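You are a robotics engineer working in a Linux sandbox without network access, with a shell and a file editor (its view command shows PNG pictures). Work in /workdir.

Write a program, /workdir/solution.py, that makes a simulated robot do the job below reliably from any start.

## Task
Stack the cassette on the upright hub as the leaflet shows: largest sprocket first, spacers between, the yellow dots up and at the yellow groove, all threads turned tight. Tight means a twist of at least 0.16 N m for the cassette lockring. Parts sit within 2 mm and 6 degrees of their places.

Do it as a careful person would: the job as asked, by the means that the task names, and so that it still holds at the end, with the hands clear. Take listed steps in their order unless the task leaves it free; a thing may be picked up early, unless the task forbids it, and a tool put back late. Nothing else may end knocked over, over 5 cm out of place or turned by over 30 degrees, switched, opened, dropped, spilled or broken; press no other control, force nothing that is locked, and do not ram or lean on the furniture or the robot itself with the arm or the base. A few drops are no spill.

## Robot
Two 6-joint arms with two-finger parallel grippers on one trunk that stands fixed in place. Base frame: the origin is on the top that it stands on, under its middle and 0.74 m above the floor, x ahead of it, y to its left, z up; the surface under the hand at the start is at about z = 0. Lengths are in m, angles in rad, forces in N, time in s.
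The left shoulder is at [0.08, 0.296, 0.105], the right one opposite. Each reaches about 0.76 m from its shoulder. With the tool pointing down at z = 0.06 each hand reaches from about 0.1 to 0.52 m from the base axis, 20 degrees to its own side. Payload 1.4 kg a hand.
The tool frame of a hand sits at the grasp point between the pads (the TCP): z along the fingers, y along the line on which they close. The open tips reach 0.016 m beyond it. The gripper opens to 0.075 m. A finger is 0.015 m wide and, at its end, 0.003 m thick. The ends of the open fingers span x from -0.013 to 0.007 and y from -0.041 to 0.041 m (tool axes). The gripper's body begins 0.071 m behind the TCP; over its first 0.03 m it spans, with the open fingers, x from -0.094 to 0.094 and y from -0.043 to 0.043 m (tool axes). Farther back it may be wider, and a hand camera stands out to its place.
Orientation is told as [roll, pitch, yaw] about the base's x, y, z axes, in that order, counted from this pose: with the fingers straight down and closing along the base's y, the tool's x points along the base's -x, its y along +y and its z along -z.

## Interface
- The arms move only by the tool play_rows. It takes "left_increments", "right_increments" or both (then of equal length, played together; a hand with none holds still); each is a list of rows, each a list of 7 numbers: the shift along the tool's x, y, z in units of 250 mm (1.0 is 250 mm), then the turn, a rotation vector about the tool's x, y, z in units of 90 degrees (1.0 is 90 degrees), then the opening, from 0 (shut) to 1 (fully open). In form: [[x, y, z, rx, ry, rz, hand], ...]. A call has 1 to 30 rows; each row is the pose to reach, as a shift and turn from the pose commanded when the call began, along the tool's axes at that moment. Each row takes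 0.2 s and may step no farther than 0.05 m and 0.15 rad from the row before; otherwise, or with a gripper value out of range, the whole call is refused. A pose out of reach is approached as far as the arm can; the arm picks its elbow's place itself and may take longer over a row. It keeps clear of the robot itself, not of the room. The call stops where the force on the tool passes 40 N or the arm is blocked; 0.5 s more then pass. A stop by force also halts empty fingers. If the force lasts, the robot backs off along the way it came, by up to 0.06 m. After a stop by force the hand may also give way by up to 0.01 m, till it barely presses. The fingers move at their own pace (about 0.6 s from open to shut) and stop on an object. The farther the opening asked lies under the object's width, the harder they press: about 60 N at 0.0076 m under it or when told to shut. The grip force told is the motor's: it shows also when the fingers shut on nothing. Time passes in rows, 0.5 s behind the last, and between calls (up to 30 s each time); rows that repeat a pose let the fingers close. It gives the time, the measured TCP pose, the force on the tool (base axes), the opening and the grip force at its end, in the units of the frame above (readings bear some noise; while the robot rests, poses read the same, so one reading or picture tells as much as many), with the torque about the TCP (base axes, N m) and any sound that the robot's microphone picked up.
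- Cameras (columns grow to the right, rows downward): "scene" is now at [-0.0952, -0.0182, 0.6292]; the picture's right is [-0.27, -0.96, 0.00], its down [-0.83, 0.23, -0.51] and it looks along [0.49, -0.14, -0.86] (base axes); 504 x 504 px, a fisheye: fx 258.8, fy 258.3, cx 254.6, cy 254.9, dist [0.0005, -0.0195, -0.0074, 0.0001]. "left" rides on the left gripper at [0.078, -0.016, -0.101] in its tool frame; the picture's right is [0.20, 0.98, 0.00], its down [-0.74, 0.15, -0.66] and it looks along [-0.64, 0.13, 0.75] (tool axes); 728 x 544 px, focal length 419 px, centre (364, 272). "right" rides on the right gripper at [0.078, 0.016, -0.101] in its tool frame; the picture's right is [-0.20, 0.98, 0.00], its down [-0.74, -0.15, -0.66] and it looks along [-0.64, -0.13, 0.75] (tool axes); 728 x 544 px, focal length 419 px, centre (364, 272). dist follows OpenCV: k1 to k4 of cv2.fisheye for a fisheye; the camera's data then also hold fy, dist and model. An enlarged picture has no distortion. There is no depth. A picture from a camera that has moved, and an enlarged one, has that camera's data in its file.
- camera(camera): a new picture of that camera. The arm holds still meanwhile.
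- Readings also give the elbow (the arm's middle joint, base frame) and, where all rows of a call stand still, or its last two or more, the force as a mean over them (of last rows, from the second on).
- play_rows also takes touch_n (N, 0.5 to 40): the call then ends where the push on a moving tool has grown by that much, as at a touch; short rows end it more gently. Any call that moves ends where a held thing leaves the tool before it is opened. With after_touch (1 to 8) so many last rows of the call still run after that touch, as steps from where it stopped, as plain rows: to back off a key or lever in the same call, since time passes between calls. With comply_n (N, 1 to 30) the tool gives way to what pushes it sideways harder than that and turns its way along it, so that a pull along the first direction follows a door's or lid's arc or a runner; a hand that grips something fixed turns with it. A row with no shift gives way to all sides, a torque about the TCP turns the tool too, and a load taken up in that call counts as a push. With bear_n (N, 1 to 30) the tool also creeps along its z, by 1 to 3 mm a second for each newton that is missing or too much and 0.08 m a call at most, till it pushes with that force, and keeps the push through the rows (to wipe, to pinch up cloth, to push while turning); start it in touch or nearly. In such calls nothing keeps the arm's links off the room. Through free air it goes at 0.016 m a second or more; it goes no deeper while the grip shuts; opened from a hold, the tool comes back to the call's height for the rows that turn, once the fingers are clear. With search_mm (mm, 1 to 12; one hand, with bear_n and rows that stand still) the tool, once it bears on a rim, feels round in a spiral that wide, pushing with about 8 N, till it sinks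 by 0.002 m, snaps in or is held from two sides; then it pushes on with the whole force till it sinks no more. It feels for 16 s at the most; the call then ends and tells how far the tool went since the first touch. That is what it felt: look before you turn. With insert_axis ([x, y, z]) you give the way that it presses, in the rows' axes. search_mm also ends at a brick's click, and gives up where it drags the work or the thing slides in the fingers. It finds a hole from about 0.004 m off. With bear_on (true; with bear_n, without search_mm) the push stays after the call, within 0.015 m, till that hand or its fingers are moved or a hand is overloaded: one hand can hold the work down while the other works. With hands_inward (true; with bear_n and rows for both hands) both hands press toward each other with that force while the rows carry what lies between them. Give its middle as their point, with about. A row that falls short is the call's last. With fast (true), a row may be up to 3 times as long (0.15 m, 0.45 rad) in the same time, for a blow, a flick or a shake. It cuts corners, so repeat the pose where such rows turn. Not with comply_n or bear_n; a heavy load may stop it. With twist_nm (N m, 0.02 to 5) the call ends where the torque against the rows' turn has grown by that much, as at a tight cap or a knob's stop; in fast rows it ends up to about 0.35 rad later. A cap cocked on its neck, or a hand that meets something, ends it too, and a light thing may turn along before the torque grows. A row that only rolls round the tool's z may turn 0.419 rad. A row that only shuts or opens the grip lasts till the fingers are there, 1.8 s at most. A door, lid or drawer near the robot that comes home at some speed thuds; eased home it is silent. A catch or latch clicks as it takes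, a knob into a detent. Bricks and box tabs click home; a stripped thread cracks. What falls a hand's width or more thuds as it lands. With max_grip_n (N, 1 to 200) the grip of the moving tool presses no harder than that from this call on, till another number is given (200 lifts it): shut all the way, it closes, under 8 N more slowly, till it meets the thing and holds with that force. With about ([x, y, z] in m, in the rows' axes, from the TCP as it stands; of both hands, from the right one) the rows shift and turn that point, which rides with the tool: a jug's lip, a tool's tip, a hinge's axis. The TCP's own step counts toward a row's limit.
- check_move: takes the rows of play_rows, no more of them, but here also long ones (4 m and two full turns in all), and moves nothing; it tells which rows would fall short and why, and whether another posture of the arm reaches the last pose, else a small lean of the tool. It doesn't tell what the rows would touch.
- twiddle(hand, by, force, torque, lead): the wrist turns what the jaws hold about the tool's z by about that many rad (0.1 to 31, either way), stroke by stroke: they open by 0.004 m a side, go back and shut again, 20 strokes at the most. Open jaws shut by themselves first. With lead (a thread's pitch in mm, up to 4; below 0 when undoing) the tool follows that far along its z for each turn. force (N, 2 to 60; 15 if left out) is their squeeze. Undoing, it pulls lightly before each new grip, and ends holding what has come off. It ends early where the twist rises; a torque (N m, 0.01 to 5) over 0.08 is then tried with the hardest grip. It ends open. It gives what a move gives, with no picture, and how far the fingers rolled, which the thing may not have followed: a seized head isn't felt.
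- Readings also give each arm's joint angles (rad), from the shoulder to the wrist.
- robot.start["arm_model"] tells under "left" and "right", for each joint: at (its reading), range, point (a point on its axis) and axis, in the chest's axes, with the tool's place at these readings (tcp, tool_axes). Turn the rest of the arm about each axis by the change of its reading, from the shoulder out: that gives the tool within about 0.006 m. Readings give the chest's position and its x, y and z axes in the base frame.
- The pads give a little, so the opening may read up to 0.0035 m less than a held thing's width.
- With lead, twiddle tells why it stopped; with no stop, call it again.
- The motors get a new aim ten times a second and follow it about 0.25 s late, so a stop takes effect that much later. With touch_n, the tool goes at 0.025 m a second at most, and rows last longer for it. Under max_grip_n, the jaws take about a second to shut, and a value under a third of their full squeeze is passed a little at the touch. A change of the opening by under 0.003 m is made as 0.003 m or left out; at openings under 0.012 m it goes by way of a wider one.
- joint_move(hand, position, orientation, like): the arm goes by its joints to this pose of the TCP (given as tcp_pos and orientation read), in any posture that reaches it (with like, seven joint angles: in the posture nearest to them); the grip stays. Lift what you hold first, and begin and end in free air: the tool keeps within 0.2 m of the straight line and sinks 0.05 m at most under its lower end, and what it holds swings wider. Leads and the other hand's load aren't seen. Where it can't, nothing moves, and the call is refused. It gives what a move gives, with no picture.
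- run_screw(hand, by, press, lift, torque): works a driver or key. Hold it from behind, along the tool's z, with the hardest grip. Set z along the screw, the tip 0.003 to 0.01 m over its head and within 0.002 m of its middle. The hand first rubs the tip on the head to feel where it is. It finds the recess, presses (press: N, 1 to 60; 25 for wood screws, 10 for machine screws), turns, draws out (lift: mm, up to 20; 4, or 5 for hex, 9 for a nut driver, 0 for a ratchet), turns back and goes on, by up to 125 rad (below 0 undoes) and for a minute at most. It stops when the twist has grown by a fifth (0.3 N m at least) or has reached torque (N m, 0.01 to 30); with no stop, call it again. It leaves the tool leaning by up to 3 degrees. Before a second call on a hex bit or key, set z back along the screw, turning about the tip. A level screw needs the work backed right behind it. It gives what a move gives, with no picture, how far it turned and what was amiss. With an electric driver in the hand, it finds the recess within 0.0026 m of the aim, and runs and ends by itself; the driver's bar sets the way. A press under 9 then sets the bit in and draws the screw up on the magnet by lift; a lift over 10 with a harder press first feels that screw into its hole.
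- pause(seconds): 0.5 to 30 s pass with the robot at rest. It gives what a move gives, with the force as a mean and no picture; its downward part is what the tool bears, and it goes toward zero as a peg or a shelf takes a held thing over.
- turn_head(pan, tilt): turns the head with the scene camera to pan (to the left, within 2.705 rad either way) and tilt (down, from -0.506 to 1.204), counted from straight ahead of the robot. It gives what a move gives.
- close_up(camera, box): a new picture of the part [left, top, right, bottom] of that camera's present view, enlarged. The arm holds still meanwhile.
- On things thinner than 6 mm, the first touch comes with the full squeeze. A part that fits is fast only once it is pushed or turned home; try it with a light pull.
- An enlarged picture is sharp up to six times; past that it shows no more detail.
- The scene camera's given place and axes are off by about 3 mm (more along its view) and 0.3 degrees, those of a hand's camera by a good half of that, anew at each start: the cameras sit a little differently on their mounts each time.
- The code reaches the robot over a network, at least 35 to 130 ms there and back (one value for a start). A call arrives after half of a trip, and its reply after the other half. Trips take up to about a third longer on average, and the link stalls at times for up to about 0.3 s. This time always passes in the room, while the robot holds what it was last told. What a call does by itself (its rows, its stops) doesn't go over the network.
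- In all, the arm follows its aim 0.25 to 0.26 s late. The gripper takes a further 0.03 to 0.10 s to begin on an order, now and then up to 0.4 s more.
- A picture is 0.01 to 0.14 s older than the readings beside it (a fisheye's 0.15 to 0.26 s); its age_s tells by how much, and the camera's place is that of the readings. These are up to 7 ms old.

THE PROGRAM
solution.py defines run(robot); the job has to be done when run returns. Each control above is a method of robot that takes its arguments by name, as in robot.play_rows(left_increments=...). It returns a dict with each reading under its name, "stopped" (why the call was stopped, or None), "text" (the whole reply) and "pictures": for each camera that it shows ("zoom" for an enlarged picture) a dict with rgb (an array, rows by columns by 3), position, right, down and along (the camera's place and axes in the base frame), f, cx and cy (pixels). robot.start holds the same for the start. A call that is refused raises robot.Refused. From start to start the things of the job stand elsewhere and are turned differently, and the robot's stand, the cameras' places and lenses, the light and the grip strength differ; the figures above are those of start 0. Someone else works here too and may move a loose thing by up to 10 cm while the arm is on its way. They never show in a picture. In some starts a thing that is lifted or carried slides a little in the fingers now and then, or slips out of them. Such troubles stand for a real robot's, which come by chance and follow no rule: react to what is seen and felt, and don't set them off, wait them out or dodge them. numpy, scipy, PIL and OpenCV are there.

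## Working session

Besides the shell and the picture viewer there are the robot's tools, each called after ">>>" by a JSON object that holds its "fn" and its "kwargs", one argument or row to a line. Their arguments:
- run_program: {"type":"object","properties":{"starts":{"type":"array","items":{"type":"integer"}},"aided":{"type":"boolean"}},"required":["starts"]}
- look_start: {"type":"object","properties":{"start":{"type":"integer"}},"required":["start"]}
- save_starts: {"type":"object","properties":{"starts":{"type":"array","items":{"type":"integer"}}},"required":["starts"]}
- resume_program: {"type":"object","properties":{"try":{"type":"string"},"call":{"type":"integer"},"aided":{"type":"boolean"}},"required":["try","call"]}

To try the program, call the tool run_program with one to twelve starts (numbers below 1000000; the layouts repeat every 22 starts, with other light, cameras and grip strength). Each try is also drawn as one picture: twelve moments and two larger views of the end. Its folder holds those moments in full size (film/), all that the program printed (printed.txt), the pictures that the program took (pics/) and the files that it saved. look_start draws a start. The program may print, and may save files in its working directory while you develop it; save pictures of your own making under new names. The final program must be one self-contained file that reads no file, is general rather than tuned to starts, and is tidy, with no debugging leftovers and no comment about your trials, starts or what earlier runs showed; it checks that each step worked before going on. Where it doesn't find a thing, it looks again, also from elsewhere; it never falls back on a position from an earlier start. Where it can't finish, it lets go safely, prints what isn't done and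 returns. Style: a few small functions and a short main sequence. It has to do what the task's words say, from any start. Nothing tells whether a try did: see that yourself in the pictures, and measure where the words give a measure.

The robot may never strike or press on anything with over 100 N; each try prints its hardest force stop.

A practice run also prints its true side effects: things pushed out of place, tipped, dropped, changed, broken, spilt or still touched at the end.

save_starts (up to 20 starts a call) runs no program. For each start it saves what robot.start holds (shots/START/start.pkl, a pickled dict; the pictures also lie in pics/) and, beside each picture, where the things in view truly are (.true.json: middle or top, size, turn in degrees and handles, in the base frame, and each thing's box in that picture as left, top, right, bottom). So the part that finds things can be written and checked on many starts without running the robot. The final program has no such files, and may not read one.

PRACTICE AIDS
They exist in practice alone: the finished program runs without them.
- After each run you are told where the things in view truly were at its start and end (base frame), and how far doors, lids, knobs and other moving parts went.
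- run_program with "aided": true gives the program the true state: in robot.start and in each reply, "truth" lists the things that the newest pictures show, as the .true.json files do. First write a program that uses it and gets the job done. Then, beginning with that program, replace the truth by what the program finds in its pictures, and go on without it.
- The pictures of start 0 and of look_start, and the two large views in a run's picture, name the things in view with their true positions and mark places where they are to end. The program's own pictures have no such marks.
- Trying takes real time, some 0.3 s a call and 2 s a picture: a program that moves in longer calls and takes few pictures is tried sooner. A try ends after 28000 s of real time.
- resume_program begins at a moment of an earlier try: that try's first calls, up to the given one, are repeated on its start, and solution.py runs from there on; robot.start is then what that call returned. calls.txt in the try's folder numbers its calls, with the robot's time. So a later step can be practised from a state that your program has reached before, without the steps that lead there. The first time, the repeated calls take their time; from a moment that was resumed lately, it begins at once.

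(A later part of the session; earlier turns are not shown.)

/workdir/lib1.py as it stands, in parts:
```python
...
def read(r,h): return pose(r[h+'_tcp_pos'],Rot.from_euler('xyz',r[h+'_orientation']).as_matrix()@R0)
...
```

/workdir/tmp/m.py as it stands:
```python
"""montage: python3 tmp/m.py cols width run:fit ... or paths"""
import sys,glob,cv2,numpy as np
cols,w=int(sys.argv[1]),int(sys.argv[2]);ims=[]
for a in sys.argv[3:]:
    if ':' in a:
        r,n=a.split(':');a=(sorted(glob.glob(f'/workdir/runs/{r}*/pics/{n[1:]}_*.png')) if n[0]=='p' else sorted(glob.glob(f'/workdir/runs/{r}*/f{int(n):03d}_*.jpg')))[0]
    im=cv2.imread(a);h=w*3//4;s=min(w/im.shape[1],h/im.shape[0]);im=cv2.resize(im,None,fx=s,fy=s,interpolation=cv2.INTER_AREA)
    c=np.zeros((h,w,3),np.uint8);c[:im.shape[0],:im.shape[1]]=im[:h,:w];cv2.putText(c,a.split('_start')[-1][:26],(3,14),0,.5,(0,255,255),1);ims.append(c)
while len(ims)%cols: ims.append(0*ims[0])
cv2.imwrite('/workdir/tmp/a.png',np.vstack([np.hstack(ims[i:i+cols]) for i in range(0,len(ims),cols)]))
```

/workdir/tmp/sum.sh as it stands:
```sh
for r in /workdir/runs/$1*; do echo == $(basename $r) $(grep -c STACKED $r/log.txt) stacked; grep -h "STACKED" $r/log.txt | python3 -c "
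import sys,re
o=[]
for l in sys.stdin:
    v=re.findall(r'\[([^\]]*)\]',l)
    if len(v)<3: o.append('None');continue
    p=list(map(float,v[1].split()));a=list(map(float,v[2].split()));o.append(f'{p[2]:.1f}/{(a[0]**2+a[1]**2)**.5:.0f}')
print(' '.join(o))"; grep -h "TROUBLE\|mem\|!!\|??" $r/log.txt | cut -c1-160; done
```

```bash
cd /workdir; bash tmp/sum.sh 083 | grep -v "torque grew" | cut -c1-150 | awk '{k=$0; sub(/^[0-9]+ */,"",k); if (c[k]++<3) print}' | head -70
```

```text
== 083_start536 20 stacked
-0.7/0 0.7/0 1.0/4 0.4/0 -0.2/0 0.6/0 -0.2/0 0.5/0 -0.2/0 0.2/0 -0.5/0 -0.2/0 -0.7/0 0.4/0 -0.4/0 -0.2/0 -0.7/1 -0.5/1 -0.5/1 -1.2/0
[891 1691s 2527r] mem 221 cpu 132.389660056
== 083_start537 20 stacked
0.1/0 0.9/1 0.3/0 0.9/1 0.3/0 1.1/1 0.4/0 0.9/1 -0.0/0 0.7/1 -0.1/0 0.7/1 -0.1/0 0.3/1 0.0/0 0.0/0 -0.3/1 -0.4/1 -0.3/1 -1.0/1
[646 1262s 1712r]   ?? trouble ('the fingers have missed the 11 tooth sprocket',) ['grip_edges', 'fetch_flat', 'pick_up']
[946 1774s 2153r] mem 233 cpu 158.822587228
== 083_start538 20 stacked
-0.1/0 0.1/0 -0.4/0 0.2/0 -0.6/0 0.2/0 -0.6/0 0.4/0 -0.7/0 0.3/0 -0.6/0 -0.2/0 -0.7/1 -0.3/0 -0.7/0 -0.5/0 -0.8/0 -0.8/0 -0.9/1 -1.5/0
[494 984s 1218r]   ?? trouble ('the hub is not seen',) ['find_hub_again', 'watchers', 'put_on_pinched', 'put_on']
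[892 1635s 1919r] mem 218 cpu 124.376564151
== 083_start539 18 stacked
-0.1/1 0.2/1 -0.6/0 0.5/1 -0.9/0 0.2/1 -0.7/1 0.1/1 -0.6/1 0.2/1 -0.8/1 -0.1/1 -0.9/1 0.1/1 -0.4/1 -0.3/1 -0.9/1 -0.6/1
[679 1391s 1897r]   ?? trouble ('the 11 tooth sprocket does not go on the hub',) ['put_on_by_edge', 'put_on', 'stack', 'stack']
[698 1432s 2061r]   ?? trouble ('the 11 tooth sprocket does not go on the hub',) ['put_on_by_edge', 'put_on', 'stack', 'stack']
[717 1472s 2265r]   ?? trouble ('the 11 tooth sprocket does not go on the hub',) ['put_on_by_edge', 'put_on', 'stack', 'stack']
[736 1512s 2491r]   ?? trouble ('the 11 tooth sprocket does not go on the hub',) ['put_on_by_edge', 'put_on', 'stack', 'stack']
[755 1552s 2696r]   ?? trouble ('the 11 tooth sprocket does not go on the hub',) ['put_on_by_edge', 'put_on', 'stack', 'stack']
[773 1590s 2851r]   ?? trouble ('the 11 tooth sprocket does not go on the hub',) ['put_on_by_edge', 'put_on', 'stack', 'stack']
[773 1590s 2851r] TROUBLE the 11 tooth sprocket does not go on the hub ['stack', 'put_on', 'put_on_by_edge']
[779 1603s 2873r] mem 224 cpu 149.432848635
== 083_start540 19 stacked
-0.3/0 0.2/0 -0.2/1 0.4/0 -0.1/0 0.5/0 -0.5/0 0.3/0 -0.6/0 0.3/0 -0.5/0 0.2/0 -0.9/0 -0.2/0 -0.4/0 -0.3/0 -0.7/1 -0.8/1 -0.7/1
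[756 1482s 2033r]   !! play_rows stopped in row 1 (right hand): the held thing left the tool; the commanded pose is now the measured one []
[756 1482s 2033r]   ?? trouble ('the right arm was held up',) ['follow', 'move', 'relax', 'let_go', 'tighten']
[766 1495s 2041r]   ?? trouble ('the fingers have missed the lockring',) ['grip_edges', 'tighten', 'put_on', 'stack', 'stack']
[778 1508s 2048r]   ?? trouble ('the fingers have missed the lockring',) ['grip_edges', 'tighten', 'put_on', 'stack', 'stack']
[787 1520s 2055r]   ?? trouble ('the fingers have missed the lockring',) ['grip_edges', 'tighten', 'put_on', 'stack', 'stack']
[797 1532s 2062r]   ?? trouble ('the fingers have missed the lockring',) ['grip_edges', 'tighten', 'put_on', 'stack', 'stack']
[811 1547s 2070r]   ?? trouble ('the fingers have missed the lockring',) ['grip_edges', 'tighten', 'put_on', 'stack', 'stack']
[820 1558s 2076r]   ?? trouble ('the fingers have missed the lockring',) ['grip_edges', 'tighten', 'put_on', 'stack', 'stack']
[829 1570s 2083r]   ?? trouble ('the fingers have missed the lockring',) ['grip_edges', 'tighten', 'put_on', 'stack', 'stack']
[838 1581s 2089r]   ?? trouble ('the fingers have missed the lockring',) ['grip_edges', 'tighten', 'put_on', 'stack', 'stack']
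[847 1592s 2097r]   ?? trouble ('the fingers have missed the lockring',) ['grip_edges', 'tighten', 'put_on', 'stack', 'stack']
[856 1604s 2106r]   ?? trouble ('the fingers have missed the lockring',) ['grip_edges', 'tighten', 'put_on', 'stack', 'stack']
[867 1617s 2115r]   ?? trouble ('the fingers have missed the lockring',) ['grip_edges', 'tighten', 'put_on', 'stack', 'stack']
[876 1628s 2123r]   ?? trouble ('the fingers have missed the lockring',) ['grip_edges', 'tighten', 'put_on', 'stack', 'stack']
[885 1640s 2130r]   ?? trouble ('the fingers have missed the lockring',) ['grip_edges', 'tighten', 'put_on', 'stack', 'stack']
[896 1653s 2137r]   ?? trouble ('the fingers have missed the lockring',) ['grip_edges', 'tighten', 'put_on', 'stack', 'stack']
[905 1664s 2144r]   ?? trouble ('the fingers have missed the lockring',) ['grip_edges', 'tighten', 'put_on', 'stack', 'stack']
[916 1677s 2152r]   ?? trouble ('the fingers have missed the lockring',) ['grip_edges', 'tighten', 'put_on', 'stack', 'stack']
[925 1689s 2159r]   ?? trouble ('the fingers have missed the lockring',) ['grip_edges', 'tighten', 'put_on', 'stack', 'stack']
[934 1700s 2167r]   ?? trouble ('the fingers have missed the lockring',) ['grip_edges', 'tighten', 'put_on', 'stack', 'stack']
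[945 1713s 2174r]   ?? trouble ('the fingers have missed the lockring',) ['grip_edges', 'tighten', 'put_on', 'stack', 'stack']
[954 1724s 2181r]   ?? trouble ('the fingers have missed the lockring',) ['grip_edges', 'tighten', 'put_on', 'stack', 'stack']
[963 1736s 2188r]   ?? trouble ('the fingers have missed the lockring',) ['grip_edges', 'tighten', 'put_on', 'stack', 'stack']
[975 1749s 2195r]   ?? trouble ('the fingers have missed the lockring',) ['grip_edges', 'tighten', 'put_on', 'stack', 'stack']
[988 1764s 2203r]   ?? trouble ('the fingers have missed the lockring',) ['grip_edges', 'tighten', 'put_on', 'stack', 'stack']
[1000 1778s 2211r]   ?? trouble ('the fingers have missed the lockring',) ['grip_edges', 'tighten', 'put_on', 'stack', 'stack']
[1010 1790s 2218r]   ?? trouble ('the fingers have missed the lockring',) ['grip_edges', 'tighten', 'put_on', 'stack', 'stack']
[1022 1804s 2225r]   ?? trouble ('the fingers have missed the lockring',) ['grip_edges', 'tighten', 'put_on', 'stack', 'stack']
[1031 1815s 2231r]   ?? trouble ('the fingers have missed the lockring',) ['grip_edges', 'tighten', 'put_on', 'stack', 'stack']
[1044 1830s 2239r]   ?? trouble ('the fingers have missed the lockring',) ['grip_edges', 'tighten', 'put_on', 'stack', 'stack']
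[1057 1844s 2246r]   ?? trouble ('the fingers have missed the lockring',) ['grip_edges', 'tighten', 'put_on', 'stack', 'stack']
[1067 1856s 2252r]   ?? trouble ('the fingers have missed the lockring',) ['grip_edges', 'tighten', 'put_on', 'stack', 'stack']
[1077 1868s 2259r]   ?? trouble ('the fingers have missed the lockring',) ['grip_edges', 'tighten', 'put_on', 'stack', 'stack']
[1091 1883s 2267r]   ?? trouble ('the fingers have missed the lockring',) ['grip_edges', 'tighten', 'put_on', 'stack', 'stack']
[1101 1895s 2274r]   ?? trouble ('the fingers have missed the lockring',) ['grip_edges', 'tighten', 'put_on', 'stack', 'stack']
[1111 1907s 2281r]   ?? trouble ('the fingers have missed the lockring',) ['grip_edges', 'tighten', 'put_on', 'stack', 'stack']
[1122 1920s 2288r]   ?? trouble ('the fingers have missed the lockring',) ['grip_edges', 'tighten', 'put_on', 'stack', 'stack']
[1132 1932s 2295r]   ?? trouble ('the fingers have missed the lockring',) ['grip_edges', 'tighten', 'put_on', 'stack', 'stack']
[1144 1946s 2304r]   ?? trouble ('the fingers have missed the lockring',) ['grip_edges', 'tighten', 'put_on', 'stack', 'stack']
[1156 1960s 2313r]   ?? trouble ('the fingers have missed the lockring',) ['grip_edges', 'tighten', 'put_on', 'stack', 'stack']
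[1167 1973s 2321r]   ?? trouble ('the fingers have missed the lockring',) ['grip_edges', 'tighten', 'put_on', 'stack', 'stack']
[1178 1986s 2330r]   ?? trouble ('the fingers have missed the lockring',) ['grip_edges', 'tighten', 'put_on', 'stack', 'stack']
[1189 1999s 2338r]   ?? trouble ('the fingers have missed the lockring',) ['grip_edges', 'tighten', 'put_on', 'stack', 'stack']
[1199 2011s 2346r]   ?? trouble ('the fingers have missed the lockring',) ['grip_edges', 'tighten', 'put_on', 'stack', 'stack']
[1209 2024s 2355r]   ?? trouble ('the fingers have missed the lockring',) ['grip_edges', 'tighten', 'put_on', 'stack', 'stack']
[1219 2036s 2363r]   ?? trouble ('the fingers have missed the lockring',) ['grip_edges', 'tighten', 'put_on', 'stack', 'stack']
[1229 2048s 2372r]   ?? trouble ('the fingers have missed the lockring',) ['grip_edges', 'tighten', 'put_on', 'stack', 'stack']
```

```bash
cd /workdir; n=$(grep -n "CHECKPOINT 18" runs/083_start539/log.txt | cut -d: -f1); tail -n +$((n-14)) runs/083_start539/log.txt | cut -c1-190 | head -90
```

```text
[624 1284s 1588r] CHECKPOINT 17 call 624
[624 1284s 1588r] plan spacer 9 right lean 25 head -20 turn -110 0.6
[626 1291s 1594r] f107 spot_flat share 0.98 off [ 3.8 -0.7 -0.8] [-0.4  0.3  0. ] at [ 392.6 -456.9   24.9]
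[631 1296s 1598r] grip_edges right P [ 390.4 -454.4   39.2] lag [0. 0. 0.] [-0. -0.  0.] F [0.3, -0.6, -0.3] w 39.5 56.0
[634 1303s 1606r] f108 line_up share 0.89 off [-0.8 -0.  -0.1] [-0.2 -0.2  0. ] at [264.6 -39.  187.5]
[634 1303s 1607r] f109 find_hub_again share 0.57 off [-0.9 -0.9 -0. ] [-0.8  0.  -0.2] at [265.2 -36.3 162. ]
[640 1311s 1613r] rim 1.3
[645 1317s 1618r]   wiggle 1 part [-0.4 -0.  -1.4] [0.1 0.3 0. ] aim [-0.9  1.1 -2.6] [0.1 0.1 0.3] F [1.2, 2.6, 2.0] w 39.5
[646 1320s 1638r]   wiggle 1 part [-0.7 -0.6 -1.7] [-0.5  0.7 -0.2] aim [-0.9  1.2 -7. ] [0.1 0.1 0.3] F [0.5, 0.0, 3.1] w 39.5
[647 1324s 1672r]   wiggle 2 part [-1.2 -0.2 -2. ] [-0.9  0.8 -0.1] aim [-0.9  1.2 -7.3] [0.1 0.1 0.3] F [-0.3, -0.2, 2.3] w 39.5
[647 1324s 1672r] slip_on -> -2.0 depth -1.9
[650 1327s 1686r] let_go right P [263.2 -38.8 188.4] lag [-0.6 -0.4 -1. ] [ 0.  -0.  -0.1] F [-2.2, -1.9, -3.7] w 49.4 0.2
[653 1336s 1692r] f110 is_seated share 0.98 off [ 0.7 -0.2  0.3] [-0.2  0.6 -0. ] at [263.6 -36.9 159.1]
[653 1336s 1692r] STACKED spacer 9 [-0.  -0.2 -0.6] [-0.2  0.6 -0. ]
[653 1336s 1692r] CHECKPOINT 18 call 653
[653 1336s 1692r] plan the 11 tooth sprocket right lean 25 head -139 turn 0 0.0
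[655 1341s 1696r] f111 spot_flat share 0.54 off [2.3 1.1 1.1] [-0.5 -0.1  1.9] at [ 241.9 -351.6   23.9]
[655 1341s 1696r] f112 spot_flat share 0.63 off [-1.  -0.7 -0.6] [ 0.4 -0.5 -0.5] at [ 243.  -350.9   23.2]
[660 1347s 1699r] grip_edges right P [ 237.8 -354.7   37.2] lag [0. 0. 0.] [-0. -0. -0.] F [0.2, 0.7, 0.6] w 47.9 56.1
[663 1354s 1706r] f113 line_up share 0.58 off [-0.8  0.   1.6] [-1.2 -0.3 -1. ] at [262.7 -38.9 185.8]
[663 1354s 1706r] f114 find_hub_again share 0.55 off [-1.  -0.3  0.5] [0.5 0.3 0.6] at [265.3 -36.8 162.5]
[669 1362s 1713r] rim 0.4
[674 1368s 1726r]   wiggle 1 part [-0.5 -2.3  0.2] [-0.7  0.5 -0. ] aim [-1.1 -0.5 -3.5] [-0.2  0.   0. ] F [0.9, 0.4, 2.9] w 47.9
[675 1371s 1742r]   wiggle 1 part [-1.4 -1.4  0.7] [-1.1  0.9 -0.2] aim [-0.6  1.8 -4.3] [-0.2  0.   0. ] F [1.0, 3.1, 4.2] w 47.9
[676 1375s 1778r]   wiggle 2 part [-1.  -0.7 -0.2] [-1.3  0.8 -0.1] aim [ 0.8  3.2 -3.8] [-0.2  0.   0. ] F [0.4, -0.6, 1.1] w 47.9
[677 1382s 1833r]   wiggle 3 part [-0.5 -0.6  0. ] [-1.1  1.1 -0.3] aim [ 1.8  3.9 -4.7] [-0.2  0.   0. ] F [0.4, 1.4, 1.9] w 47.9
[679 1391s 1897r]   wiggle 4 part [ 1.1 -0.1  0. ] [-1.1  1.  -0.3] aim [ 2.3  4.5 -4.5] [-0.2  0.   0. ] F [0.1, 0.8, 1.5] w 47.9
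[679 1391s 1897r] slip_on -> 0.0 depth -0.9
[679 1391s 1897r]   ?? trouble ('the 11 tooth sprocket does not go on the hub',) ['put_on_by_edge', 'put_on', 'stack', 'stack']
[682 1394s 1905r] f115 line_up share 0.59 off [ 0.1  0.  -0.1] [-0.1 -0.1  0.1] at [262.  -38.5 185.4]
[682 1394s 1905r] f116 find_hub_again share 0.54 off [-0.4 -0.6  0.2] [0.5 0.8 0.5] at [264.7 -36.6 162.2]
[688 1402s 1911r] rim 0.9
[693 1409s 1916r]   wiggle 1 part [-0.7  0.4  0.4] [-0.7  0.1 -0.2] aim [-1.5  2.  -1. ] [-0.4 -0.1 -0.1] F [-0.6, 0.5, 1.1] w 47.9
[694 1411s 1918r]   wiggle 1 part [-0.9  0.1  0.4] [-0.6  0.4 -0.4] aim [-0.7  1.7 -1.6] [-0.4 -0.1 -0.1] F [0.2, 0.6, 1.6] w 47.9
[695 1416s 1942r]   wiggle 2 part [0.7 0.2 0.4] [-0.7  0.2 -0.2] aim [ 0.2  1.6 -1.5] [-0.4 -0.1 -0.1] F [-1.1, -1.9, -1.4] w 47.9
[696 1422s 2003r]   wiggle 3 part [-0.3 -1.3  0.5] [-0.7  0.3 -0.6] aim [-0.5  1.3 -1.5] [-0.4 -0.1 -0.1] F [0.5, 0.9, 0.9] w 47.9
[698 1432s 2061r]   wiggle 4 part [-1.1  0.1  0.4] [-0.8  0.6 -0.3] aim [-0.2  2.6 -1.5] [-0.4 -0.1 -0.1] F [0.4, 1.1, 1.1] w 47.9
[698 1432s 2061r] slip_on -> 0.4 depth -0.4
[698 1432s 2061r]   ?? trouble ('the 11 tooth sprocket does not go on the hub',) ['put_on_by_edge', 'put_on', 'stack', 'stack']
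[701 1434s 2069r] f117 line_up share 0.57 off [0.2 0.2 0.2] [ 0.1 -0.  -0.1] at [263.2 -37.5 185.1]
[701 1434s 2070r] f118 find_hub_again share 0.6 off [-1.4 -0.  -0. ] [-0.   0.2  1. ] at [265.7 -37.1 162. ]
[707 1442s 2075r] rim 1.0
[712 1449s 2085r]   wiggle 1 part [-0.3 -1.4  0.2] [-0.9  0.5 -0.3] aim [-0.4  0.6 -2.2] [-0.3  0.3  0.1] F [0.0, 0.2, 2.8] w 47.9
[713 1451s 2111r]   wiggle 1 part [-0.2 -1.5  0.4] [-1.   0.9 -0.1] aim [-0.1  2.  -3. ] [-0.3  0.3  0.1] F [-1.1, -2.5, 0.0] w 47.9
[714 1456s 2152r]   wiggle 2 part [-0.6 -0.4  0.3] [-1.3  1.1 -0.2] aim [ 0.1  3.4 -2.8] [-0.3  0.3  0.1] F [-0.8, -1.2, -0.7] w 47.9
[715 1462s 2197r]   wiggle 3 part [0.2 0.7 0.7] [-1.2  1.  -0.4] aim [ 0.7  3.8 -2.8] [-0.3  0.3  0.1] F [-1.1, -0.3, 1.4] w 47.9
[717 1472s 2265r]   wiggle 4 part [-0.  -0.3  0.5] [-1.   0.8 -0.2] aim [ 0.6  3.1 -2.4] [-0.3  0.3  0.1] F [0.4, 0.8, 0.4] w 47.9
[717 1472s 2265r] slip_on -> 0.5 depth -0.3
[717 1472s 2265r]   ?? trouble ('the 11 tooth sprocket does not go on the hub',) ['put_on_by_edge', 'put_on', 'stack', 'stack']
[720 1474s 2272r] f119 line_up share 0.58 off [-0.1  0.2 -0.1] [-0.1 -0.1 -0.1] at [264.2 -36.9 185.2]
[720 1474s 2273r] f120 find_hub_again share 0.57 off [-0.6 -0.7 -0.2] [-0.9  1.4 -0. ] at [264.9 -36.5 161.8]
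[726 1482s 2278r] rim 1.5
[731 1489s 2293r]   wiggle 1 part [ 0.1 -0.9  0.8] [-0.5  0.5 -0.3] aim [-1.3 -0.1 -2.8] [-0.3  0.3 -0. ] F [1.8, 2.5, 3.8] w 47.9
[732 1491s 2315r]   wiggle 1 part [-1.3 -0.7  0.6] [-0.9  0.8 -0.4] aim [-1.4  0.9 -2.9] [-0.3  0.3 -0. ] F [-0.6, 0.5, 1.7] w 47.9
[733 1496s 2355r]   wiggle 2 part [-1.2 -0.7  0.8] [-0.7  0.9 -0.5] aim [-0.1  1.5 -3.1] [-0.3  0.3 -0. ] F [1.5, 2.2, 3.4] w 47.9
[734 1502s 2419r]   wiggle 3 part [-0.8 -0.3  0.6] [-1.   1.  -0.5] aim [ 1.   2.2 -2.9] [-0.3  0.3 -0. ] F [-0.6, -2.3, -1.0] w 47.9
[736 1512s 2491r]   wiggle 4 part [-0.5 -0.5  1. ] [-0.9  1.3 -0.4] aim [ 1.8  2.5 -3.1] [-0.3  0.3 -0. ] F [0.3, 0.5, 0.8] w 47.9
[736 1512s 2491r] slip_on -> 1.0 depth 0.2
[736 1512s 2491r]   ?? trouble ('the 11 tooth sprocket does not go on the hub',) ['put_on_by_edge', 'put_on', 'stack', 'stack']
[739 1514s 2499r] f121 line_up share 0.61 off [-0.1 -0.4 -0.1] [-0.1  0.1  0.1] at [263.2 -36.3 185.1]
[739 1514s 2500r] f122 find_hub_again share 0.57 off [-1.7 -0.3 -0.2] [-0.4  0.  -1.1] at [266.  -36.9 161.8]
[745 1522s 2506r] rim 0.9
[750 1529s 2512r]   wiggle 1 part [-0.1 -1.2  0.6] [-0.4  0.9 -0.2] aim [ 0.  -0.  -1.8] [-0.3  0.3  0.2] F [1.0, 0.5, 1.4] w 47.9
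[751 1531s 2533r]   wiggle 1 part [-0.2 -1.1  0.5] [-0.9  0.9 -0. ] aim [ 0.1  1.2 -2.3] [-0.3  0.3  0.2] F [-0.1, -0.4, 0.7] w 47.9
[752 1536s 2571r]   wiggle 2 part [-0.4 -0.5  0.3] [-0.9  0.8 -0.2] aim [ 0.3  2.2 -2.3] [-0.3  0.3  0.2] F [0.5, -0.1, 0.9] w 47.9
[753 1543s 2627r]   wiggle 3 part [-0.8 -0.6  0.3] [-1.1  0.7 -0.1] aim [ 0.7  2.7 -2.5] [-0.3  0.3  0.2] F [-1.2, -1.7, -0.3] w 47.9
[755 1552s 2696r]   wiggle 4 part [0.2 0.5 0.6] [-1.1  0.9 -0. ] aim [ 1.5  3.3 -2.5] [-0.3  0.3  0.2] F [-1.4, -1.6, -0.3] w 47.9
[755 1552s 2696r] slip_on -> 0.6 depth -0.4
[755 1552s 2696r]   ?? trouble ('the 11 tooth sprocket does not go on the hub',) ['put_on_by_edge', 'put_on', 'stack', 'stack']
[758 1555s 2702r] f123 line_up share 0.59 off [0.1 0.1 0.2] [ 0.  -0.1  0.1] at [263.  -37.9 185.4]
[758 1555s 2702r] f124 find_hub_again share 0.6 off [-0.9 -0.8 -0.1] [-0.5 -0.1 -0.4] at [265.2 -36.4 161.9]
[764 1562s 2710r] rim 1.1
[769 1569s 2716r]   wiggle 1 part [-0.8 -1.1  1.2] [-0.6  0.8  0. ] aim [-0.5 -0.2 -1.6] [-0.3  0.1  0.3] F [0.5, -0.4, 1.7] w 47.9
[770 1574s 2723r]   wiggle 2 part [-0.2 -0.8  0.6] [-0.5  0.7  0.2] aim [ 0.3  0.9 -1.5] [-0.3  0.1  0.3] F [1.8, 3.0, 2.5] w 47.9
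[771 1580s 2776r]   wiggle 3 part [-0.7 -0.4  0.2] [-0.8  0.7 -0.3] aim [ 0.5  1.7 -2.1] [-0.3  0.1  0.3] F [0.9, 0.7, 0.6] w 47.9
[773 1590s 2851r]   wiggle 4 part [-0.7 -0.3  0.5] [-0.8  0.6 -0.2] aim [ 1.2  2.  -2.4] [-0.3  0.1  0.3] F [1.0, 1.3, 0.4] w 47.9
[773 1590s 2851r] slip_on -> 0.5 depth -0.2
[773 1590s 2851r]   ?? trouble ('the 11 tooth sprocket does not go on the hub',) ['put_on_by_edge', 'put_on', 'stack', 'stack']
[773 1590s 2851r] TROUBLE the 11 tooth sprocket does not go on the hub ['stack', 'put_on', 'put_on_by_edge']
[773 1590s 2851r] CHECKPOINT end call 773
[779 1603s 2873r] mem 224 cpu 149.432848635
```

```bash
cd /workdir; for s in 536 537 538 540 541 542 543 544 545 546 547; do n=$(grep -n "CHECKPOINT 18" runs/083_start$s/log.txt | cut -d: -f1); echo "== $s"; tail -n +$n runs/083_start$s/log.txt | sed '/CHECKPOINT 19/q' | grep -E "plan|rim|wiggle|slip_on|STACKED" | sed -E 's/^\[[0-9]+ [0-9]+s [0-9]+r\]//' | cut -c1-130; done; python3 tmp/m.py 3 520 083_start539:110 083_start539:113 083_start539:114 083_start539:115 083_start539:124 083_start539:112
```

```text
== 536
 plan the 11 tooth sprocket right lean 25 head -139 turn 0 0.0
 rim 0.3
   wiggle 1 part [-1.   0.   0.3] [-0.7  0.8 -0.2] aim [ 0.5  0.3 -2.6] [-0.4  0.3 -0.1] F [0.1, 1.1, 0.7] w 48.0
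   wiggle 1 part [-0.7 -1.1 -0.8] [-0.8  0.9 -0.3] aim [ 1.4  0.3 -3.4] [-0.4  0.3 -0.1] F [0.9, 0.4, 1.5] w 48.0
   wiggle 2 part [-0.5 -1.2 -0.8] [-1.   1.1 -0.4] aim [ 2.1  1.4 -4.4] [-0.4  0.3 -0.1] F [0.6, 0.9, 2.5] w 48.0
   wiggle 3 part [-1.2 -0.  -1.1] [-1.   0.9 -0.4] aim [ 2.6  2.6 -4.4] [-0.4  0.3 -0.1] F [-0.6, -0.3, -0.2] w 48.0
 slip_on -> -1.1 depth -1.0
 STACKED the 11 tooth sprocket [-0.  -0.  -0.5] [-0.2 -0.5  0.4]
== 537
 plan the 11 tooth sprocket left lean 30 head 123 turn 0 0.0
 plan the 11 tooth sprocket left lean 30 head 123 turn 0 0.0
 plan the 11 tooth sprocket right lean 10 head -8 turn 0 0.0
 rim 1.8
   wiggle 1 part [-0.9  0.3  1.6] [-0.8  0.7 -0. ] aim [ 1.4 -0.8 -1. ] [-0.4  0.2  0.1] F [0.7, 1.8, 2.8] w 47.1
   wiggle 2 part [0.5 0.3 0.7] [-0.4  1.  -0.2] aim [ 2.3 -1.2 -0.4] [-0.4  0.2  0.1] F [-0.8, -5.2, -1.2] w 47.1
   wiggle 3 part [-1.   0.4 -0.8] [0.2 0.8 0.1] aim [ 1.8 -1.4 -1.3] [-0.4  0.2  0.1] F [0.4, 3.6, 1.7] w 47.1
 slip_on -> -0.8 depth 0.5
 STACKED the 11 tooth sprocket [ 0.1 -0.2 -0.3] [-0.  -0.9 -0.6]
== 538
 plan the 11 tooth sprocket right lean 25 head -172 turn 0 0.0
 rim 0.1
   wiggle 1 part [-1.   0.3 -0.2] [-0.3  0.9 -0.4] aim [ 0.2  1.4 -2.3] [-0.   0.2 -0. ] F [-1.7, 0.3, -0.2] w 47.5
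   wiggle 1 part [-2.1 -0.1 -1.8] [-0.1  1.  -0.4] aim [ 1.1  1.1 -3.5] [-0.   0.2 -0. ] F [0.4, 0.1, 0.1] w 47.5
 slip_on -> -1.8 depth -1.2
 STACKED the 11 tooth sprocket [ 0.   0.1 -0.9] [-0.5 -0.4 -0.3]
== 540
 plan the 11 tooth sprocket right lean 25 head -139 turn 0 0.0
 rim 1.5
   wiggle 1 part [-1.2 -0.1 -0.9] [-0.5  0.4 -0.1] aim [-1.   0.2 -2.2] [-0.3  0.3 -0.2] F [-1.6, -0.3, -0.8] w 47.9
 slip_on -> -0.9 depth 0.2
 STACKED the 11 tooth sprocket [ 0.   0.1 -0.7] [-0.2 -0.5 -0.1]
== 541
 plan the 11 tooth sprocket right lean 25 head -172 turn 0 0.0
 rim -0.5
   wiggle 1 part [-0.4 -0.4 -0.2] [-0.4  0.6 -0.1] aim [ 0.4 -1.2 -1.3] [-0.3  0.4  0.2] F [1.2, 0.3, 2.6] w 47.5
   wiggle 1 part [-1.2 -0.4 -0.7] [-0.5  0.8 -0.3] aim [ 0.8 -0.8 -2.5] [-0.3  0.4  0.2] F [-0.3, 0.3, 0.7] w 47.5
   wiggle 2 part [-1.7 -0.3 -2.2] [-0.1  1.3 -0.3] aim [ 2.  -0.5 -3. ] [-0.3  0.4  0.2] F [0.4, 0.1, 0.6] w 47.5
 slip_on -> -2.2 depth -1.8
 STACKED the 11 tooth sprocket [ 0.   0.2 -0.7] [ 0.1 -1.   0.6]
== 542
 plan the 11 tooth sprocket right lean 25 head -139 turn 0 0.0
 rim 1.6
   wiggle 1 part [-1.1 -0.6 -0.9] [-0.2  0.6 -0.1] aim [-0.6 -0.3 -1.4] [-0.2  0.3  0. ] F [-0.5, -0.9, 1.9] w 47.9
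 slip_on -> -0.9 depth 0.3
 STACKED the 11 tooth sprocket [-0.  -0.  -0.6] [-0.5 -0.6  0.1]
== 543
 plan the 11 tooth sprocket right lean 25 head -139 turn 0 0.1
 rim 1.6
   wiggle 1 part [-0.5 -1.3  1.1] [-0.4  0.4 -0.3] aim [ 0.2 -1.4 -1.8] [-0.1  0.2  0.1] F [0.2, 0.1, 1.4] w 48.0
   wiggle 2 part [-0.5 -0.6 -0.4] [-0.2  0.6 -0.2] aim [ 0.7 -0.2 -1.6] [-0.1  0.2  0.1] F [0.0, 0.0, 1.0] w 48.0
 slip_on -> -0.4 depth 0.3
 STACKED the 11 tooth sprocket [-0.  -0.1 -0.5] [ 0.1 -0.6 -0.3]
== 544
 plan the 11 tooth sprocket right lean 25 head 123 turn 0 0.0
 rim 0.3
   wiggle 1 part [ 0.1  1.3 -1.8] [0.4 0.2 0. ] aim [ 0.   0.9 -2.5] [ 0.1  0.2 -0. ] F [1.1, 0.2, 1.0] w 48.0
 slip_on -> -1.8 depth -1.0
 STACKED the 11 tooth sprocket [-0.2 -0.2 -0.2] [-2.  -0.5 -0.1]
== 545
 plan the 11 tooth sprocket right lean 25 head -139 turn 0 0.0
 rim 1.0
   wiggle 1 part [-0.9 -1.  -0.8] [-0.9  0.5 -0.2] aim [-0.  -0.5 -0.1] [-0.7  0.5 -0.1] F [-0.2, 0.1, 1.7] w 48.0
 slip_on -> -0.8 depth -0.3
 STACKED the 11 tooth sprocket [-0.   0.  -0.9] [-0.2 -1.3  0.4]
== 546
 plan the 11 tooth sprocket right lean 25 head -172 turn 0 0.0
 rim 0.2
   wiggle 1 part [-1.7 -0.  -1.8] [-0.2  0.3 -0.3] aim [-0.7 -0.9 -2.4] [ 0.   0.2 -0.1] F [0.8, 1.2, 1.7] w 47.5
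 slip_on -> -1.8 depth -1.1
 STACKED the 11 tooth sprocket [-0.  -0.  -0.3] [-0.5 -0.7 -0.2]
== 547
 plan the 11 tooth sprocket right lean 25 head -172 turn 0 0.0
 rim 2.2
   wiggle 1 part [-0.9  0.9  0.6] [-0.6  0.9 -0.5] aim [-0.2  0.4 -3.6] [-0.3  0.3 -0.3] F [2.8, 2.2, 2.3] w 47.4
 slip_on -> 0.6 depth 0.9
 STACKED the 11 tooth sprocket [-0.  -0.1 -0.2] [-0.3 -1.1  0.1]
```

View /workdir/tmp/a.png

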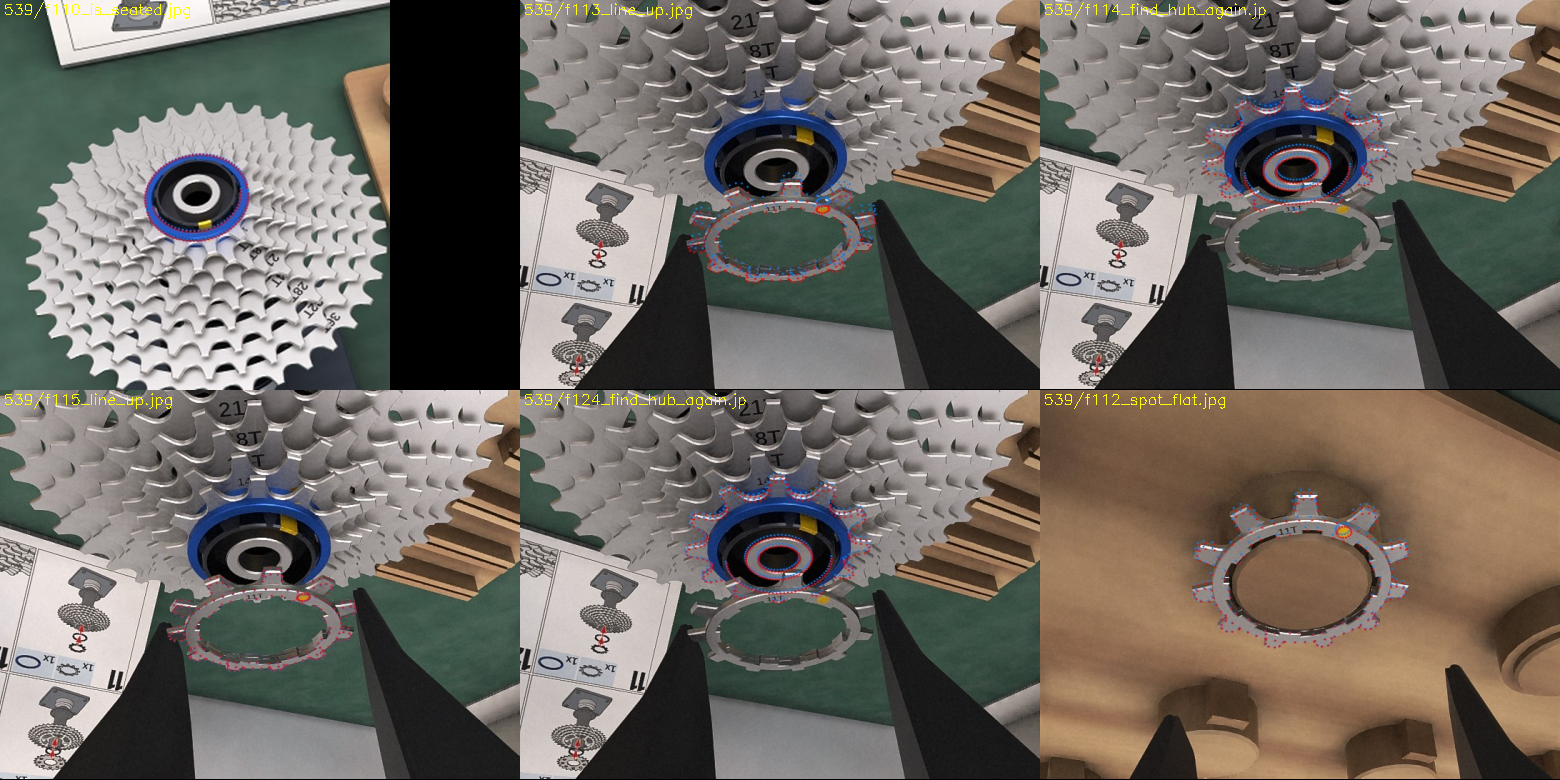

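```bash
cd /workdir; n=$(grep -n "CHECKPOINT 19" runs/083_start540/log.txt | cut -d: -f1); tail -n +$n runs/083_start540/log.txt | cut -c1-200 | head -64; tail -12 runs/083_start540/log.txt | cut -c1-200; nproc
```

```text
[611 1224s 1834r] CHECKPOINT 19 call 611
[611 1224s 1835r] plan the lockring right lean 25 head -60 turn -20 1.0
[613 1229s 1838r] f104 spot_flat share 0.85 off [-1.9 -1.9  0.8] [-0.5  0.7 -3. ] at [ 180.4 -463.5   26.7]
[618 1235s 1842r] grip_edges right P [ 179.5 -461.6   40.9] lag [ 0. -0.  0.] [-0. -0. -0.] F [0.1, -0.2, 0.2] w 38.9 53.2
[621 1243s 1850r] f105 line_up share 0.75 off [-0.  -0.1 -0.2] [-0.1 -0.2 -0.7] at [314.9 -82.1 190.5]
[621 1243s 1850r] f106 find_hub_again share 0.62 off [-0.3 -2.2  0.1] [-0.7 -0.2 -0.3] at [314.2 -78.5 162.1]
[626 1250s 1856r]   wiggle 1 part [-0.2  0.3  7. ] [-0.1  0.3 -0.1] aim [0.3 0.5 5. ] [-0.2 -0.1 -0.4] F [1.8, 1.0, 3.4] w 38.7
[628 1260s 1863r] stroke False part [-1.   0.6  6.6] [  -0.5   -0.4 -120.1] M [-0.06, -0.1, 0.06] w 38.7
[630 1262s 1865r] start_thread right P [313.  -81.4 183.4] lag [ 0.6 -1.1  0.5] [-0.2  0.2 -0. ] F [3.3, 4.5, 4.7] w 38.7 53.6
[633 1265s 1867r] let_go right P [312.5 -81.9 184.3] lag [-0.5 -0.5 -2.2] [-0.2  0.   0.2] F [-0.4, -0.5, -0.1] w 48.8 0.0
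[635 1269s 1870r] f107 spot_flat share 0.72 off [ 0.6 -2.4 -0.1] [-1.1  0.   1. ] at [314.9 -80.  169. ]
[640 1274s 1873r] grip_edges right P [315.1 -83.3 184.8] lag [-0.1  0.2 -0.1] [-0. -0.  0.] F [-1.5, 0.0, -0.7] w 38.7 53.0
[642 1284s 1880r] stroke False part [0.4 0.5 6.4] [   0.3   -0.4 -120. ] M [0.52, 0.03, 0.08] w 38.7
[645 1286s 1882r] let_go right P [310.8 -81.4 186.3] lag [ 0.1 -1.7 -0.9] [ 0.1 -0.  -0.2] F [-0.8, -1.2, -1.5] w 48.8 0.0
[647 1291s 1885r] f108 spot_flat share 0.7 off [ 0.3  0.4 -0.3] [-1.2  0.   1.6] at [314.6 -80.4 168.7]
[653 1296s 1889r] grip_edges right P [314.5 -82.4 184.3] lag [-0.3  0.4  0.1] [-0. -0.  0.] F [1.5, 0.1, -0.2] w 38.7 54.0
[655 1306s 1896r] stroke False part [0.5 0.6 5.9] [   0.3   -0.8 -119.5] M [0.01, 0.0, 0.05] w 38.7
[658 1309s 1898r] let_go right P [311.6 -80.9 185.7] lag [-0.3 -0.6 -0.9] [-0.  -0.1  0. ] F [0.0, -0.3, -1.4] w 48.8 0.1
[660 1313s 1901r] f109 spot_flat share 0.71 off [ 0.3 -0.6 -0.2] [-1.2  0.1  2.7] at [314.3 -79.8 168.5]
[664 1317s 1904r] grip_edges right P [314.8 -81.8 185.2] lag [-0.3  0.6  0.3] [-0.1 -0.   0. ] F [0.8, 0.6, 1.5] w 38.7 52.9
[666 1327s 1911r] stroke False part [-0.3  0.1  5.8] [  -0.2   -0.5 -119.2] M [-0.1, 0.06, 0.09] w 38.5
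[669 1329s 1913r] let_go right P [312.1 -81.4 187.2] lag [-0.2 -1.1 -0.4] [0.  0.  0.1] F [-1.1, -1.8, -0.8] w 48.6 0.0
[671 1334s 1916r] f110 spot_flat share 0.7 off [-0.4  0.5 -0.6] [-1.2  0.   3.7] at [314.7 -80.2 167.9]
[679 1341s 1921r] grip_edges right P [314.7 -82.4 184.3] lag [0. 0. 0.] [ 0.  0. -0.] F [0.2, 0.3, -0.3] w 38.5 53.4
[681 1350s 1929r] stroke False part [-0.   0.7  5.4] [   0.5   -0.3 -119.8] M [0.35, -0.18, 0.01] w 38.5
[684 1353s 1930r] let_go right P [311.3 -80.7 186.7] lag [-0.9 -0.3 -0.1] [ 0.1 -0.   0. ] F [0.0, -2.0, -1.6] w 48.6 0.1
[686 1358s 1934r] f111 spot_flat share 0.71 off [-0.3  0.2 -0.3] [-1.2  0.  -3.1] at [315.  -80.4 167.6]
[690 1362s 1937r] grip_edges right P [314.5 -82.2 183.7] lag [-0.4  0.4  0. ] [0.  0.  0.1] F [1.7, -0.2, 0.9] w 38.5 53.1
[692 1371s 1946r] stroke False part [1.  0.7 5.3] [   0.5   -0.6 -119.9] M [0.04, 0.0, 0.05] w 38.5
[695 1374s 1949r] let_go right P [312.  -80.  186.7] lag [0.2 0.1 0.4] [ 0.1 -0.   0. ] F [-0.2, -0.4, -1.5] w 48.6 0.1
[697 1378s 1952r] f112 spot_flat share 0.69 off [ 0.1 -0.2 -0.5] [-1.2 -0.  -2.7] at [314.9 -80.2 167.1]
[703 1384s 1956r] grip_edges right P [314.6 -82.  183.2] lag [-0.4  0.6 -0. ] [-0. -0.  0.] F [0.0, 0.2, 1.6] w 38.5 53.2
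[705 1394s 1966r] stroke False part [0.6 0.5 4.6] [   0.1   -0.6 -119.8] M [0.08, 0.12, 0.06] w 38.5
[708 1396s 1968r] let_go right P [312.2 -80.4 185.8] lag [ 0.2 -0.4  0.2] [0.1 0.  0. ] F [-0.8, -0.9, -0.9] w 48.6 0.1
[710 1401s 1971r] f113 spot_flat share 0.7 off [ 0.1 -0.2  0. ] [-1.1  0.  -2. ] at [314.8 -79.9 167.1]
[714 1405s 1973r] grip_edges right P [314.6 -81.8 183.8] lag [ 0. -0.  0.] [-0.  0.  0.] F [0.2, 0.2, 0.1] w 38.3 52.6
[716 1414s 1981r] stroke False part [0.2 0.6 4.8] [   0.2    0.  -120.1] M [0.08, 0.03, 0.11] w 38.3
[719 1417s 1984r] let_go right P [311.5 -81.1 185.6] lag [-0.8 -1.  -0.9] [-0.   0.1 -0. ] F [-0.5, 0.1, -0.2] w 48.4 0.0
[721 1422s 1987r] f114 spot_flat share 0.72 off [ 0.4  0.1 -0.7] [-1.1  0.  -1.2] at [314.4 -80.  166.4]
[725 1426s 1990r] grip_edges right P [314.6 -81.6 182.8] lag [-0.5  0.5 -0. ] [-0.  -0.   0.1] F [0.8, -0.1, 0.4] w 38.5 52.9
[727 1435s 1999r] stroke False part [0.1 0.4 4.2] [   0.1   -0.4 -120. ] M [0.14, -0.01, 0.03] w 38.5
[730 1438s 2001r] let_go right P [311.4 -81.2 185. ] lag [-1.  -0.6 -0.5] [-0. -0.  0.] F [-0.2, -0.4, -0.2] w 48.4 0.0
[732 1442s 2004r] f115 spot_flat share 0.7 off [-0.2  0.1 -0.2] [-1.1  0.1  6.2] at [314.6 -80.1 166.2]
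[738 1448s 2008r] grip_edges right P [314.3 -81.4 181.8] lag [-0.3  0.4 -0. ] [ 0.1 -0.1  0.1] F [-0.1, -0.7, 0.4] w 38.5 53.1
[740 1458s 2016r] stroke False part [0.7 0.6 4. ] [   0.5   -0.6 -119.5] M [-0.29, 0.15, -0.04] w 38.5
[743 1460s 2018r] let_go right P [312.3 -80.9 184.1] lag [-0.2 -0.5 -0.5] [-0.1 -0.  -0.1] F [-2.1, -1.4, -1.2] w 48.4 0.1
[745 1465s 2021r] f116 spot_flat share 0.69 off [-0.3  0.1  0.2] [-1.1  0.1 -0.3] at [314.9 -80.2 166.5]
[753 1472s 2026r] grip_edges right P [315.1 -83.9 183.3] lag [ 0.  0. -0.] [ 0.  0. -0.] F [-0.2, -0.6, 2.7] w 38.2 52.5
[755 1481s 2033r] stroke False part [-0.5  0.8  4.9] [   0.3    0.3 -119.8] M [0.04, 0.01, 0.08] w 38.2
[756 1482s 2033r]   !! play_rows stopped in row 1 (right hand): the held thing left the tool; the commanded pose is now the measured one []
[756 1482s 2033r]   ?? trouble ('the right arm was held up',) ['follow', 'move', 'relax', 'let_go', 'tighten']
[759 1485s 2035r] let_go right P [313.2 -78.1 188.3] lag [ 0.1  0.1 -0.7] [ 0.2 -0.2 -0. ] F [-0.1, -0.5, -0.5] w 10.1 0.1
[761 1490s 2038r] f117 spot_flat share 0.66 off [-0.2  0.2 -1.2] [-1.1 -0.  -0.2] at [315.1 -80.4 165.3]
[766 1495s 2041r]   ?? trouble ('the fingers have missed the lockring',) ['grip_edges', 'tighten', 'put_on', 'stack', 'stack']
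[769 1497s 2042r] let_go right P [315.5 -84.6 183.9] lag [-0.2 -1.  -0.4] [-0.   0.1  0. ] F [-0.7, -0.1, -1.3] w 10.1 0.1
[771 1502s 2045r] f118 spot_flat share 0.63 off [ 0.8 -0.8  0.4] [-1.1  0.  -0.1] at [314.3 -79.6 165.7]
[778 1508s 2048r]   ?? trouble ('the fingers have missed the lockring',) ['grip_edges', 'tighten', 'put_on', 'stack', 'stack']
[781 1511s 2050r] let_go right P [314.8 -84.6 184.2] lag [-0.4 -0.9 -0.5] [0.  0.  0.2] F [-0.5, 0.4, -0.8] w 10.1 0.1
[783 1515s 2053r] f119 spot_flat share 0.64 off [-0.1 -0.3 -0.3] [-1.2  0.1  0.8] at [314.4 -79.3 165.4]
[787 1520s 2055r]   ?? trouble ('the fingers have missed the lockring',) ['grip_edges', 'tighten', 'put_on', 'stack', 'stack']
[790 1522s 2056r] let_go right P [314.2 -83.1 184.7] lag [-0.3 -0.3 -0.1] [ 0.  -0.1  0.1] F [-1.3, 0.0, -0.7] w 10.1 0.0
[792 1527s 2059r] f120 spot_flat share 0.6 off [0.4 0.  0.3] [-1.2  0.   0.2] at [313.9 -79.3 165.7]
[797 1532s 2062r]   ?? trouble ('the fingers have missed the lockring',) ['grip_edges', 'tighten', 'put_on', 'stack', 'stack']
[800 1534s 2063r] let_go right P [314.3 -83.  184.9] lag [-0.  -0.6 -0.1] [ 0.  0. -0.] F [-0.6, 0.0, -0.2] w 10.1 0.0
[1245 2068s 2384r] f163 spot_flat share 0.6 off [-0.1 -0.1 -0.3] [-1.1  0.  -1.3] at [314.  -79.2 165.7]
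[1250 2073s 2388r]   ?? trouble ('the fingers have missed the lockring',) ['grip_edges', 'tighten', 'put_on', 'stack', 'stack']
[1253 2076s 2390r] let_go right P [319.4 -84.1 186.1] lag [ 1.3 -0.8  0.9] [ 0.1  0.2 -0.1] F [-0.4, -0.5, -0.4] w 10.1 0.1
[1255 2080s 2393r] f164 spot_flat share 0.64 off [-0.1 -0.1  0.3] [-1.2  0.2  7. ] at [314.2 -79.1 166. ]
[1261 2086s 2397r]   ?? trouble ('the fingers have missed the lockring',) ['grip_edges', 'tighten', 'put_on', 'stack', 'stack']
[1264 2088s 2400r] let_go right P [319.1 -85.7 185.5] lag [ 0.6 -1.1 -0. ] [-0.1  0.3 -0.2] F [-0.8, -0.6, -0.2] w 10.1 0.0
[1266 2093s 2404r] f165 spot_flat share 0.65 off [ 0.1  0.4 -0.3] [-1.2  0.1  0.8] at [314.1 -79.5 165.7]
[1272 2098s 2408r]   ?? trouble ('the fingers have missed the lockring',) ['grip_edges', 'tighten', 'put_on', 'stack', 'stack']
[1272 2098s 2408r]   ?? trouble ('the lockring does not get tight',) ['tighten', 'put_on', 'stack', 'stack', 'run', 'run']
[1272 2098s 2408r] TROUBLE the lockring does not get tight ['stack', 'put_on', 'tighten']
[1272 2098s 2408r] CHECKPOINT end call 1272
[1275 2102s 2411r] mem 236 cpu 133.415032281
2
```

```bash
cd /workdir; cat > tmp/h11.py <<'E'
import glob,re,numpy as np
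rows=[]
for d in sorted(glob.glob('runs/0[78][0-9]_start*')):
    try: t=open(d+'/log.txt').read()
    except: continue
    if 'STACKED the 36' not in t: continue
    h={}
    for name in ('the 14 tooth sprocket','the 12 tooth sprocket','spacer 9','the 11 tooth sprocket','the lockring'):
        m=re.findall(r'STACKED '+name+r' \[([^\]]*)\] \[([^\]]*)\]',t)
        if m: h[name]=float(m[-1][0].split()[2])
    if 'the 11 tooth sprocket' in h: rows.append([h.get(k,np.nan) for k in ('the 14 tooth sprocket','the 12 tooth sprocket','spacer 9','the 11 tooth sprocket','the lockring')])
r=np.array(rows);print(len(r));print(np.sort(r[:,3]));print(np.sort((r[:,3]-r[:,1]).round(1)));print(np.sort(r[:,4]))
E
python3 tmp/h11.py; grep -l "rub_home" runs/0[678]*/log.txt | head; grep -h "UNSEATED" runs/0[78]*/log.txt | cut -c1-100 | head -20; grep -n "def retry" -A16 src/*.py | cut -d- -f3-
```

```text
45
[-1.  -1.  -0.9 -0.9 -0.9 -0.9 -0.9 -0.9 -0.9 -0.8 -0.8 -0.8 -0.7 -0.7
 -0.7 -0.7 -0.7 -0.7 -0.7 -0.7 -0.7 -0.6 -0.6 -0.6 -0.6 -0.6 -0.6 -0.6
 -0.6 -0.6 -0.5 -0.5 -0.5 -0.5 -0.5 -0.4 -0.4 -0.3 -0.3 -0.3 -0.3 -0.2
 -0.2 -0.2  0.1]
[-0.5 -0.4 -0.3 -0.2 -0.2 -0.2 -0.2 -0.2 -0.1 -0.1 -0.1 -0.1 -0.1 -0.1
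 -0.1  0.   0.   0.   0.   0.   0.   0.   0.   0.   0.   0.1  0.1  0.1
  0.1  0.1  0.1  0.1  0.2  0.2  0.2  0.2  0.2  0.3  0.3  0.3  0.3  0.3
  0.4  0.4  0.8]
[-1.5 -1.5 -1.5 -1.5 -1.5 -1.5 -1.5 -1.4 -1.4 -1.4 -1.4 -1.4 -1.4 -1.4
 -1.4 -1.4 -1.4 -1.3 -1.3 -1.3 -1.3 -1.3 -1.3 -1.2 -1.2 -1.2 -1.2 -1.2
 -1.2 -1.2 -1.2 -1.2 -1.2 -1.2 -1.1 -1.1 -1.1 -1.1 -1.1 -1.1 -1.  -1.
 -1.   nan  nan]
runs/076_start412/log.txt
[137 300s 322r]   ?? UNSEATED the 32 tooth sprocket [-0.2 -0.2 -1.4] [-2.2  1.3 -0.3]
[159 317s 356r]   ?? UNSEATED the 32 tooth sprocket [-0.3 -0.3 -2.3] [-1.2  0.6 -0.4]
[142 317s 484r]   ?? UNSEATED the 32 tooth sprocket [0.3 0.2 4.1] [ 0.3  6.5 -1.1]
[229 484s 792r]   ?? UNSEATED the 32 tooth sprocket [-0.   0.1  2.8] [ 1.6  8.2 -0.3]
src/a_geo.py:23:def retry(times, step, recover):
    """Gives what the step gives; after a trouble it recovers and tries again."""
    for _ in range(times - 1):
        try:
            return step()
        except Trouble:
            with contextlib.suppress(Trouble):
                recover()
    return step()


# ---------------------------------------------------------------- poses (4 x 4, also in batches)

def pose(place=(0, 0, 0), axes=np.eye(3)):
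    place, axes = np.asarray(place, float), np.asarray(axes)
    T = np.zeros(np.broadcast_shapes(place.shape[:-1], axes.shape[:-2]) + (4, 4))
    T[..., :3, :3], T[..., :3, 3], T[..., 3, 3] = axes, place, 1
```

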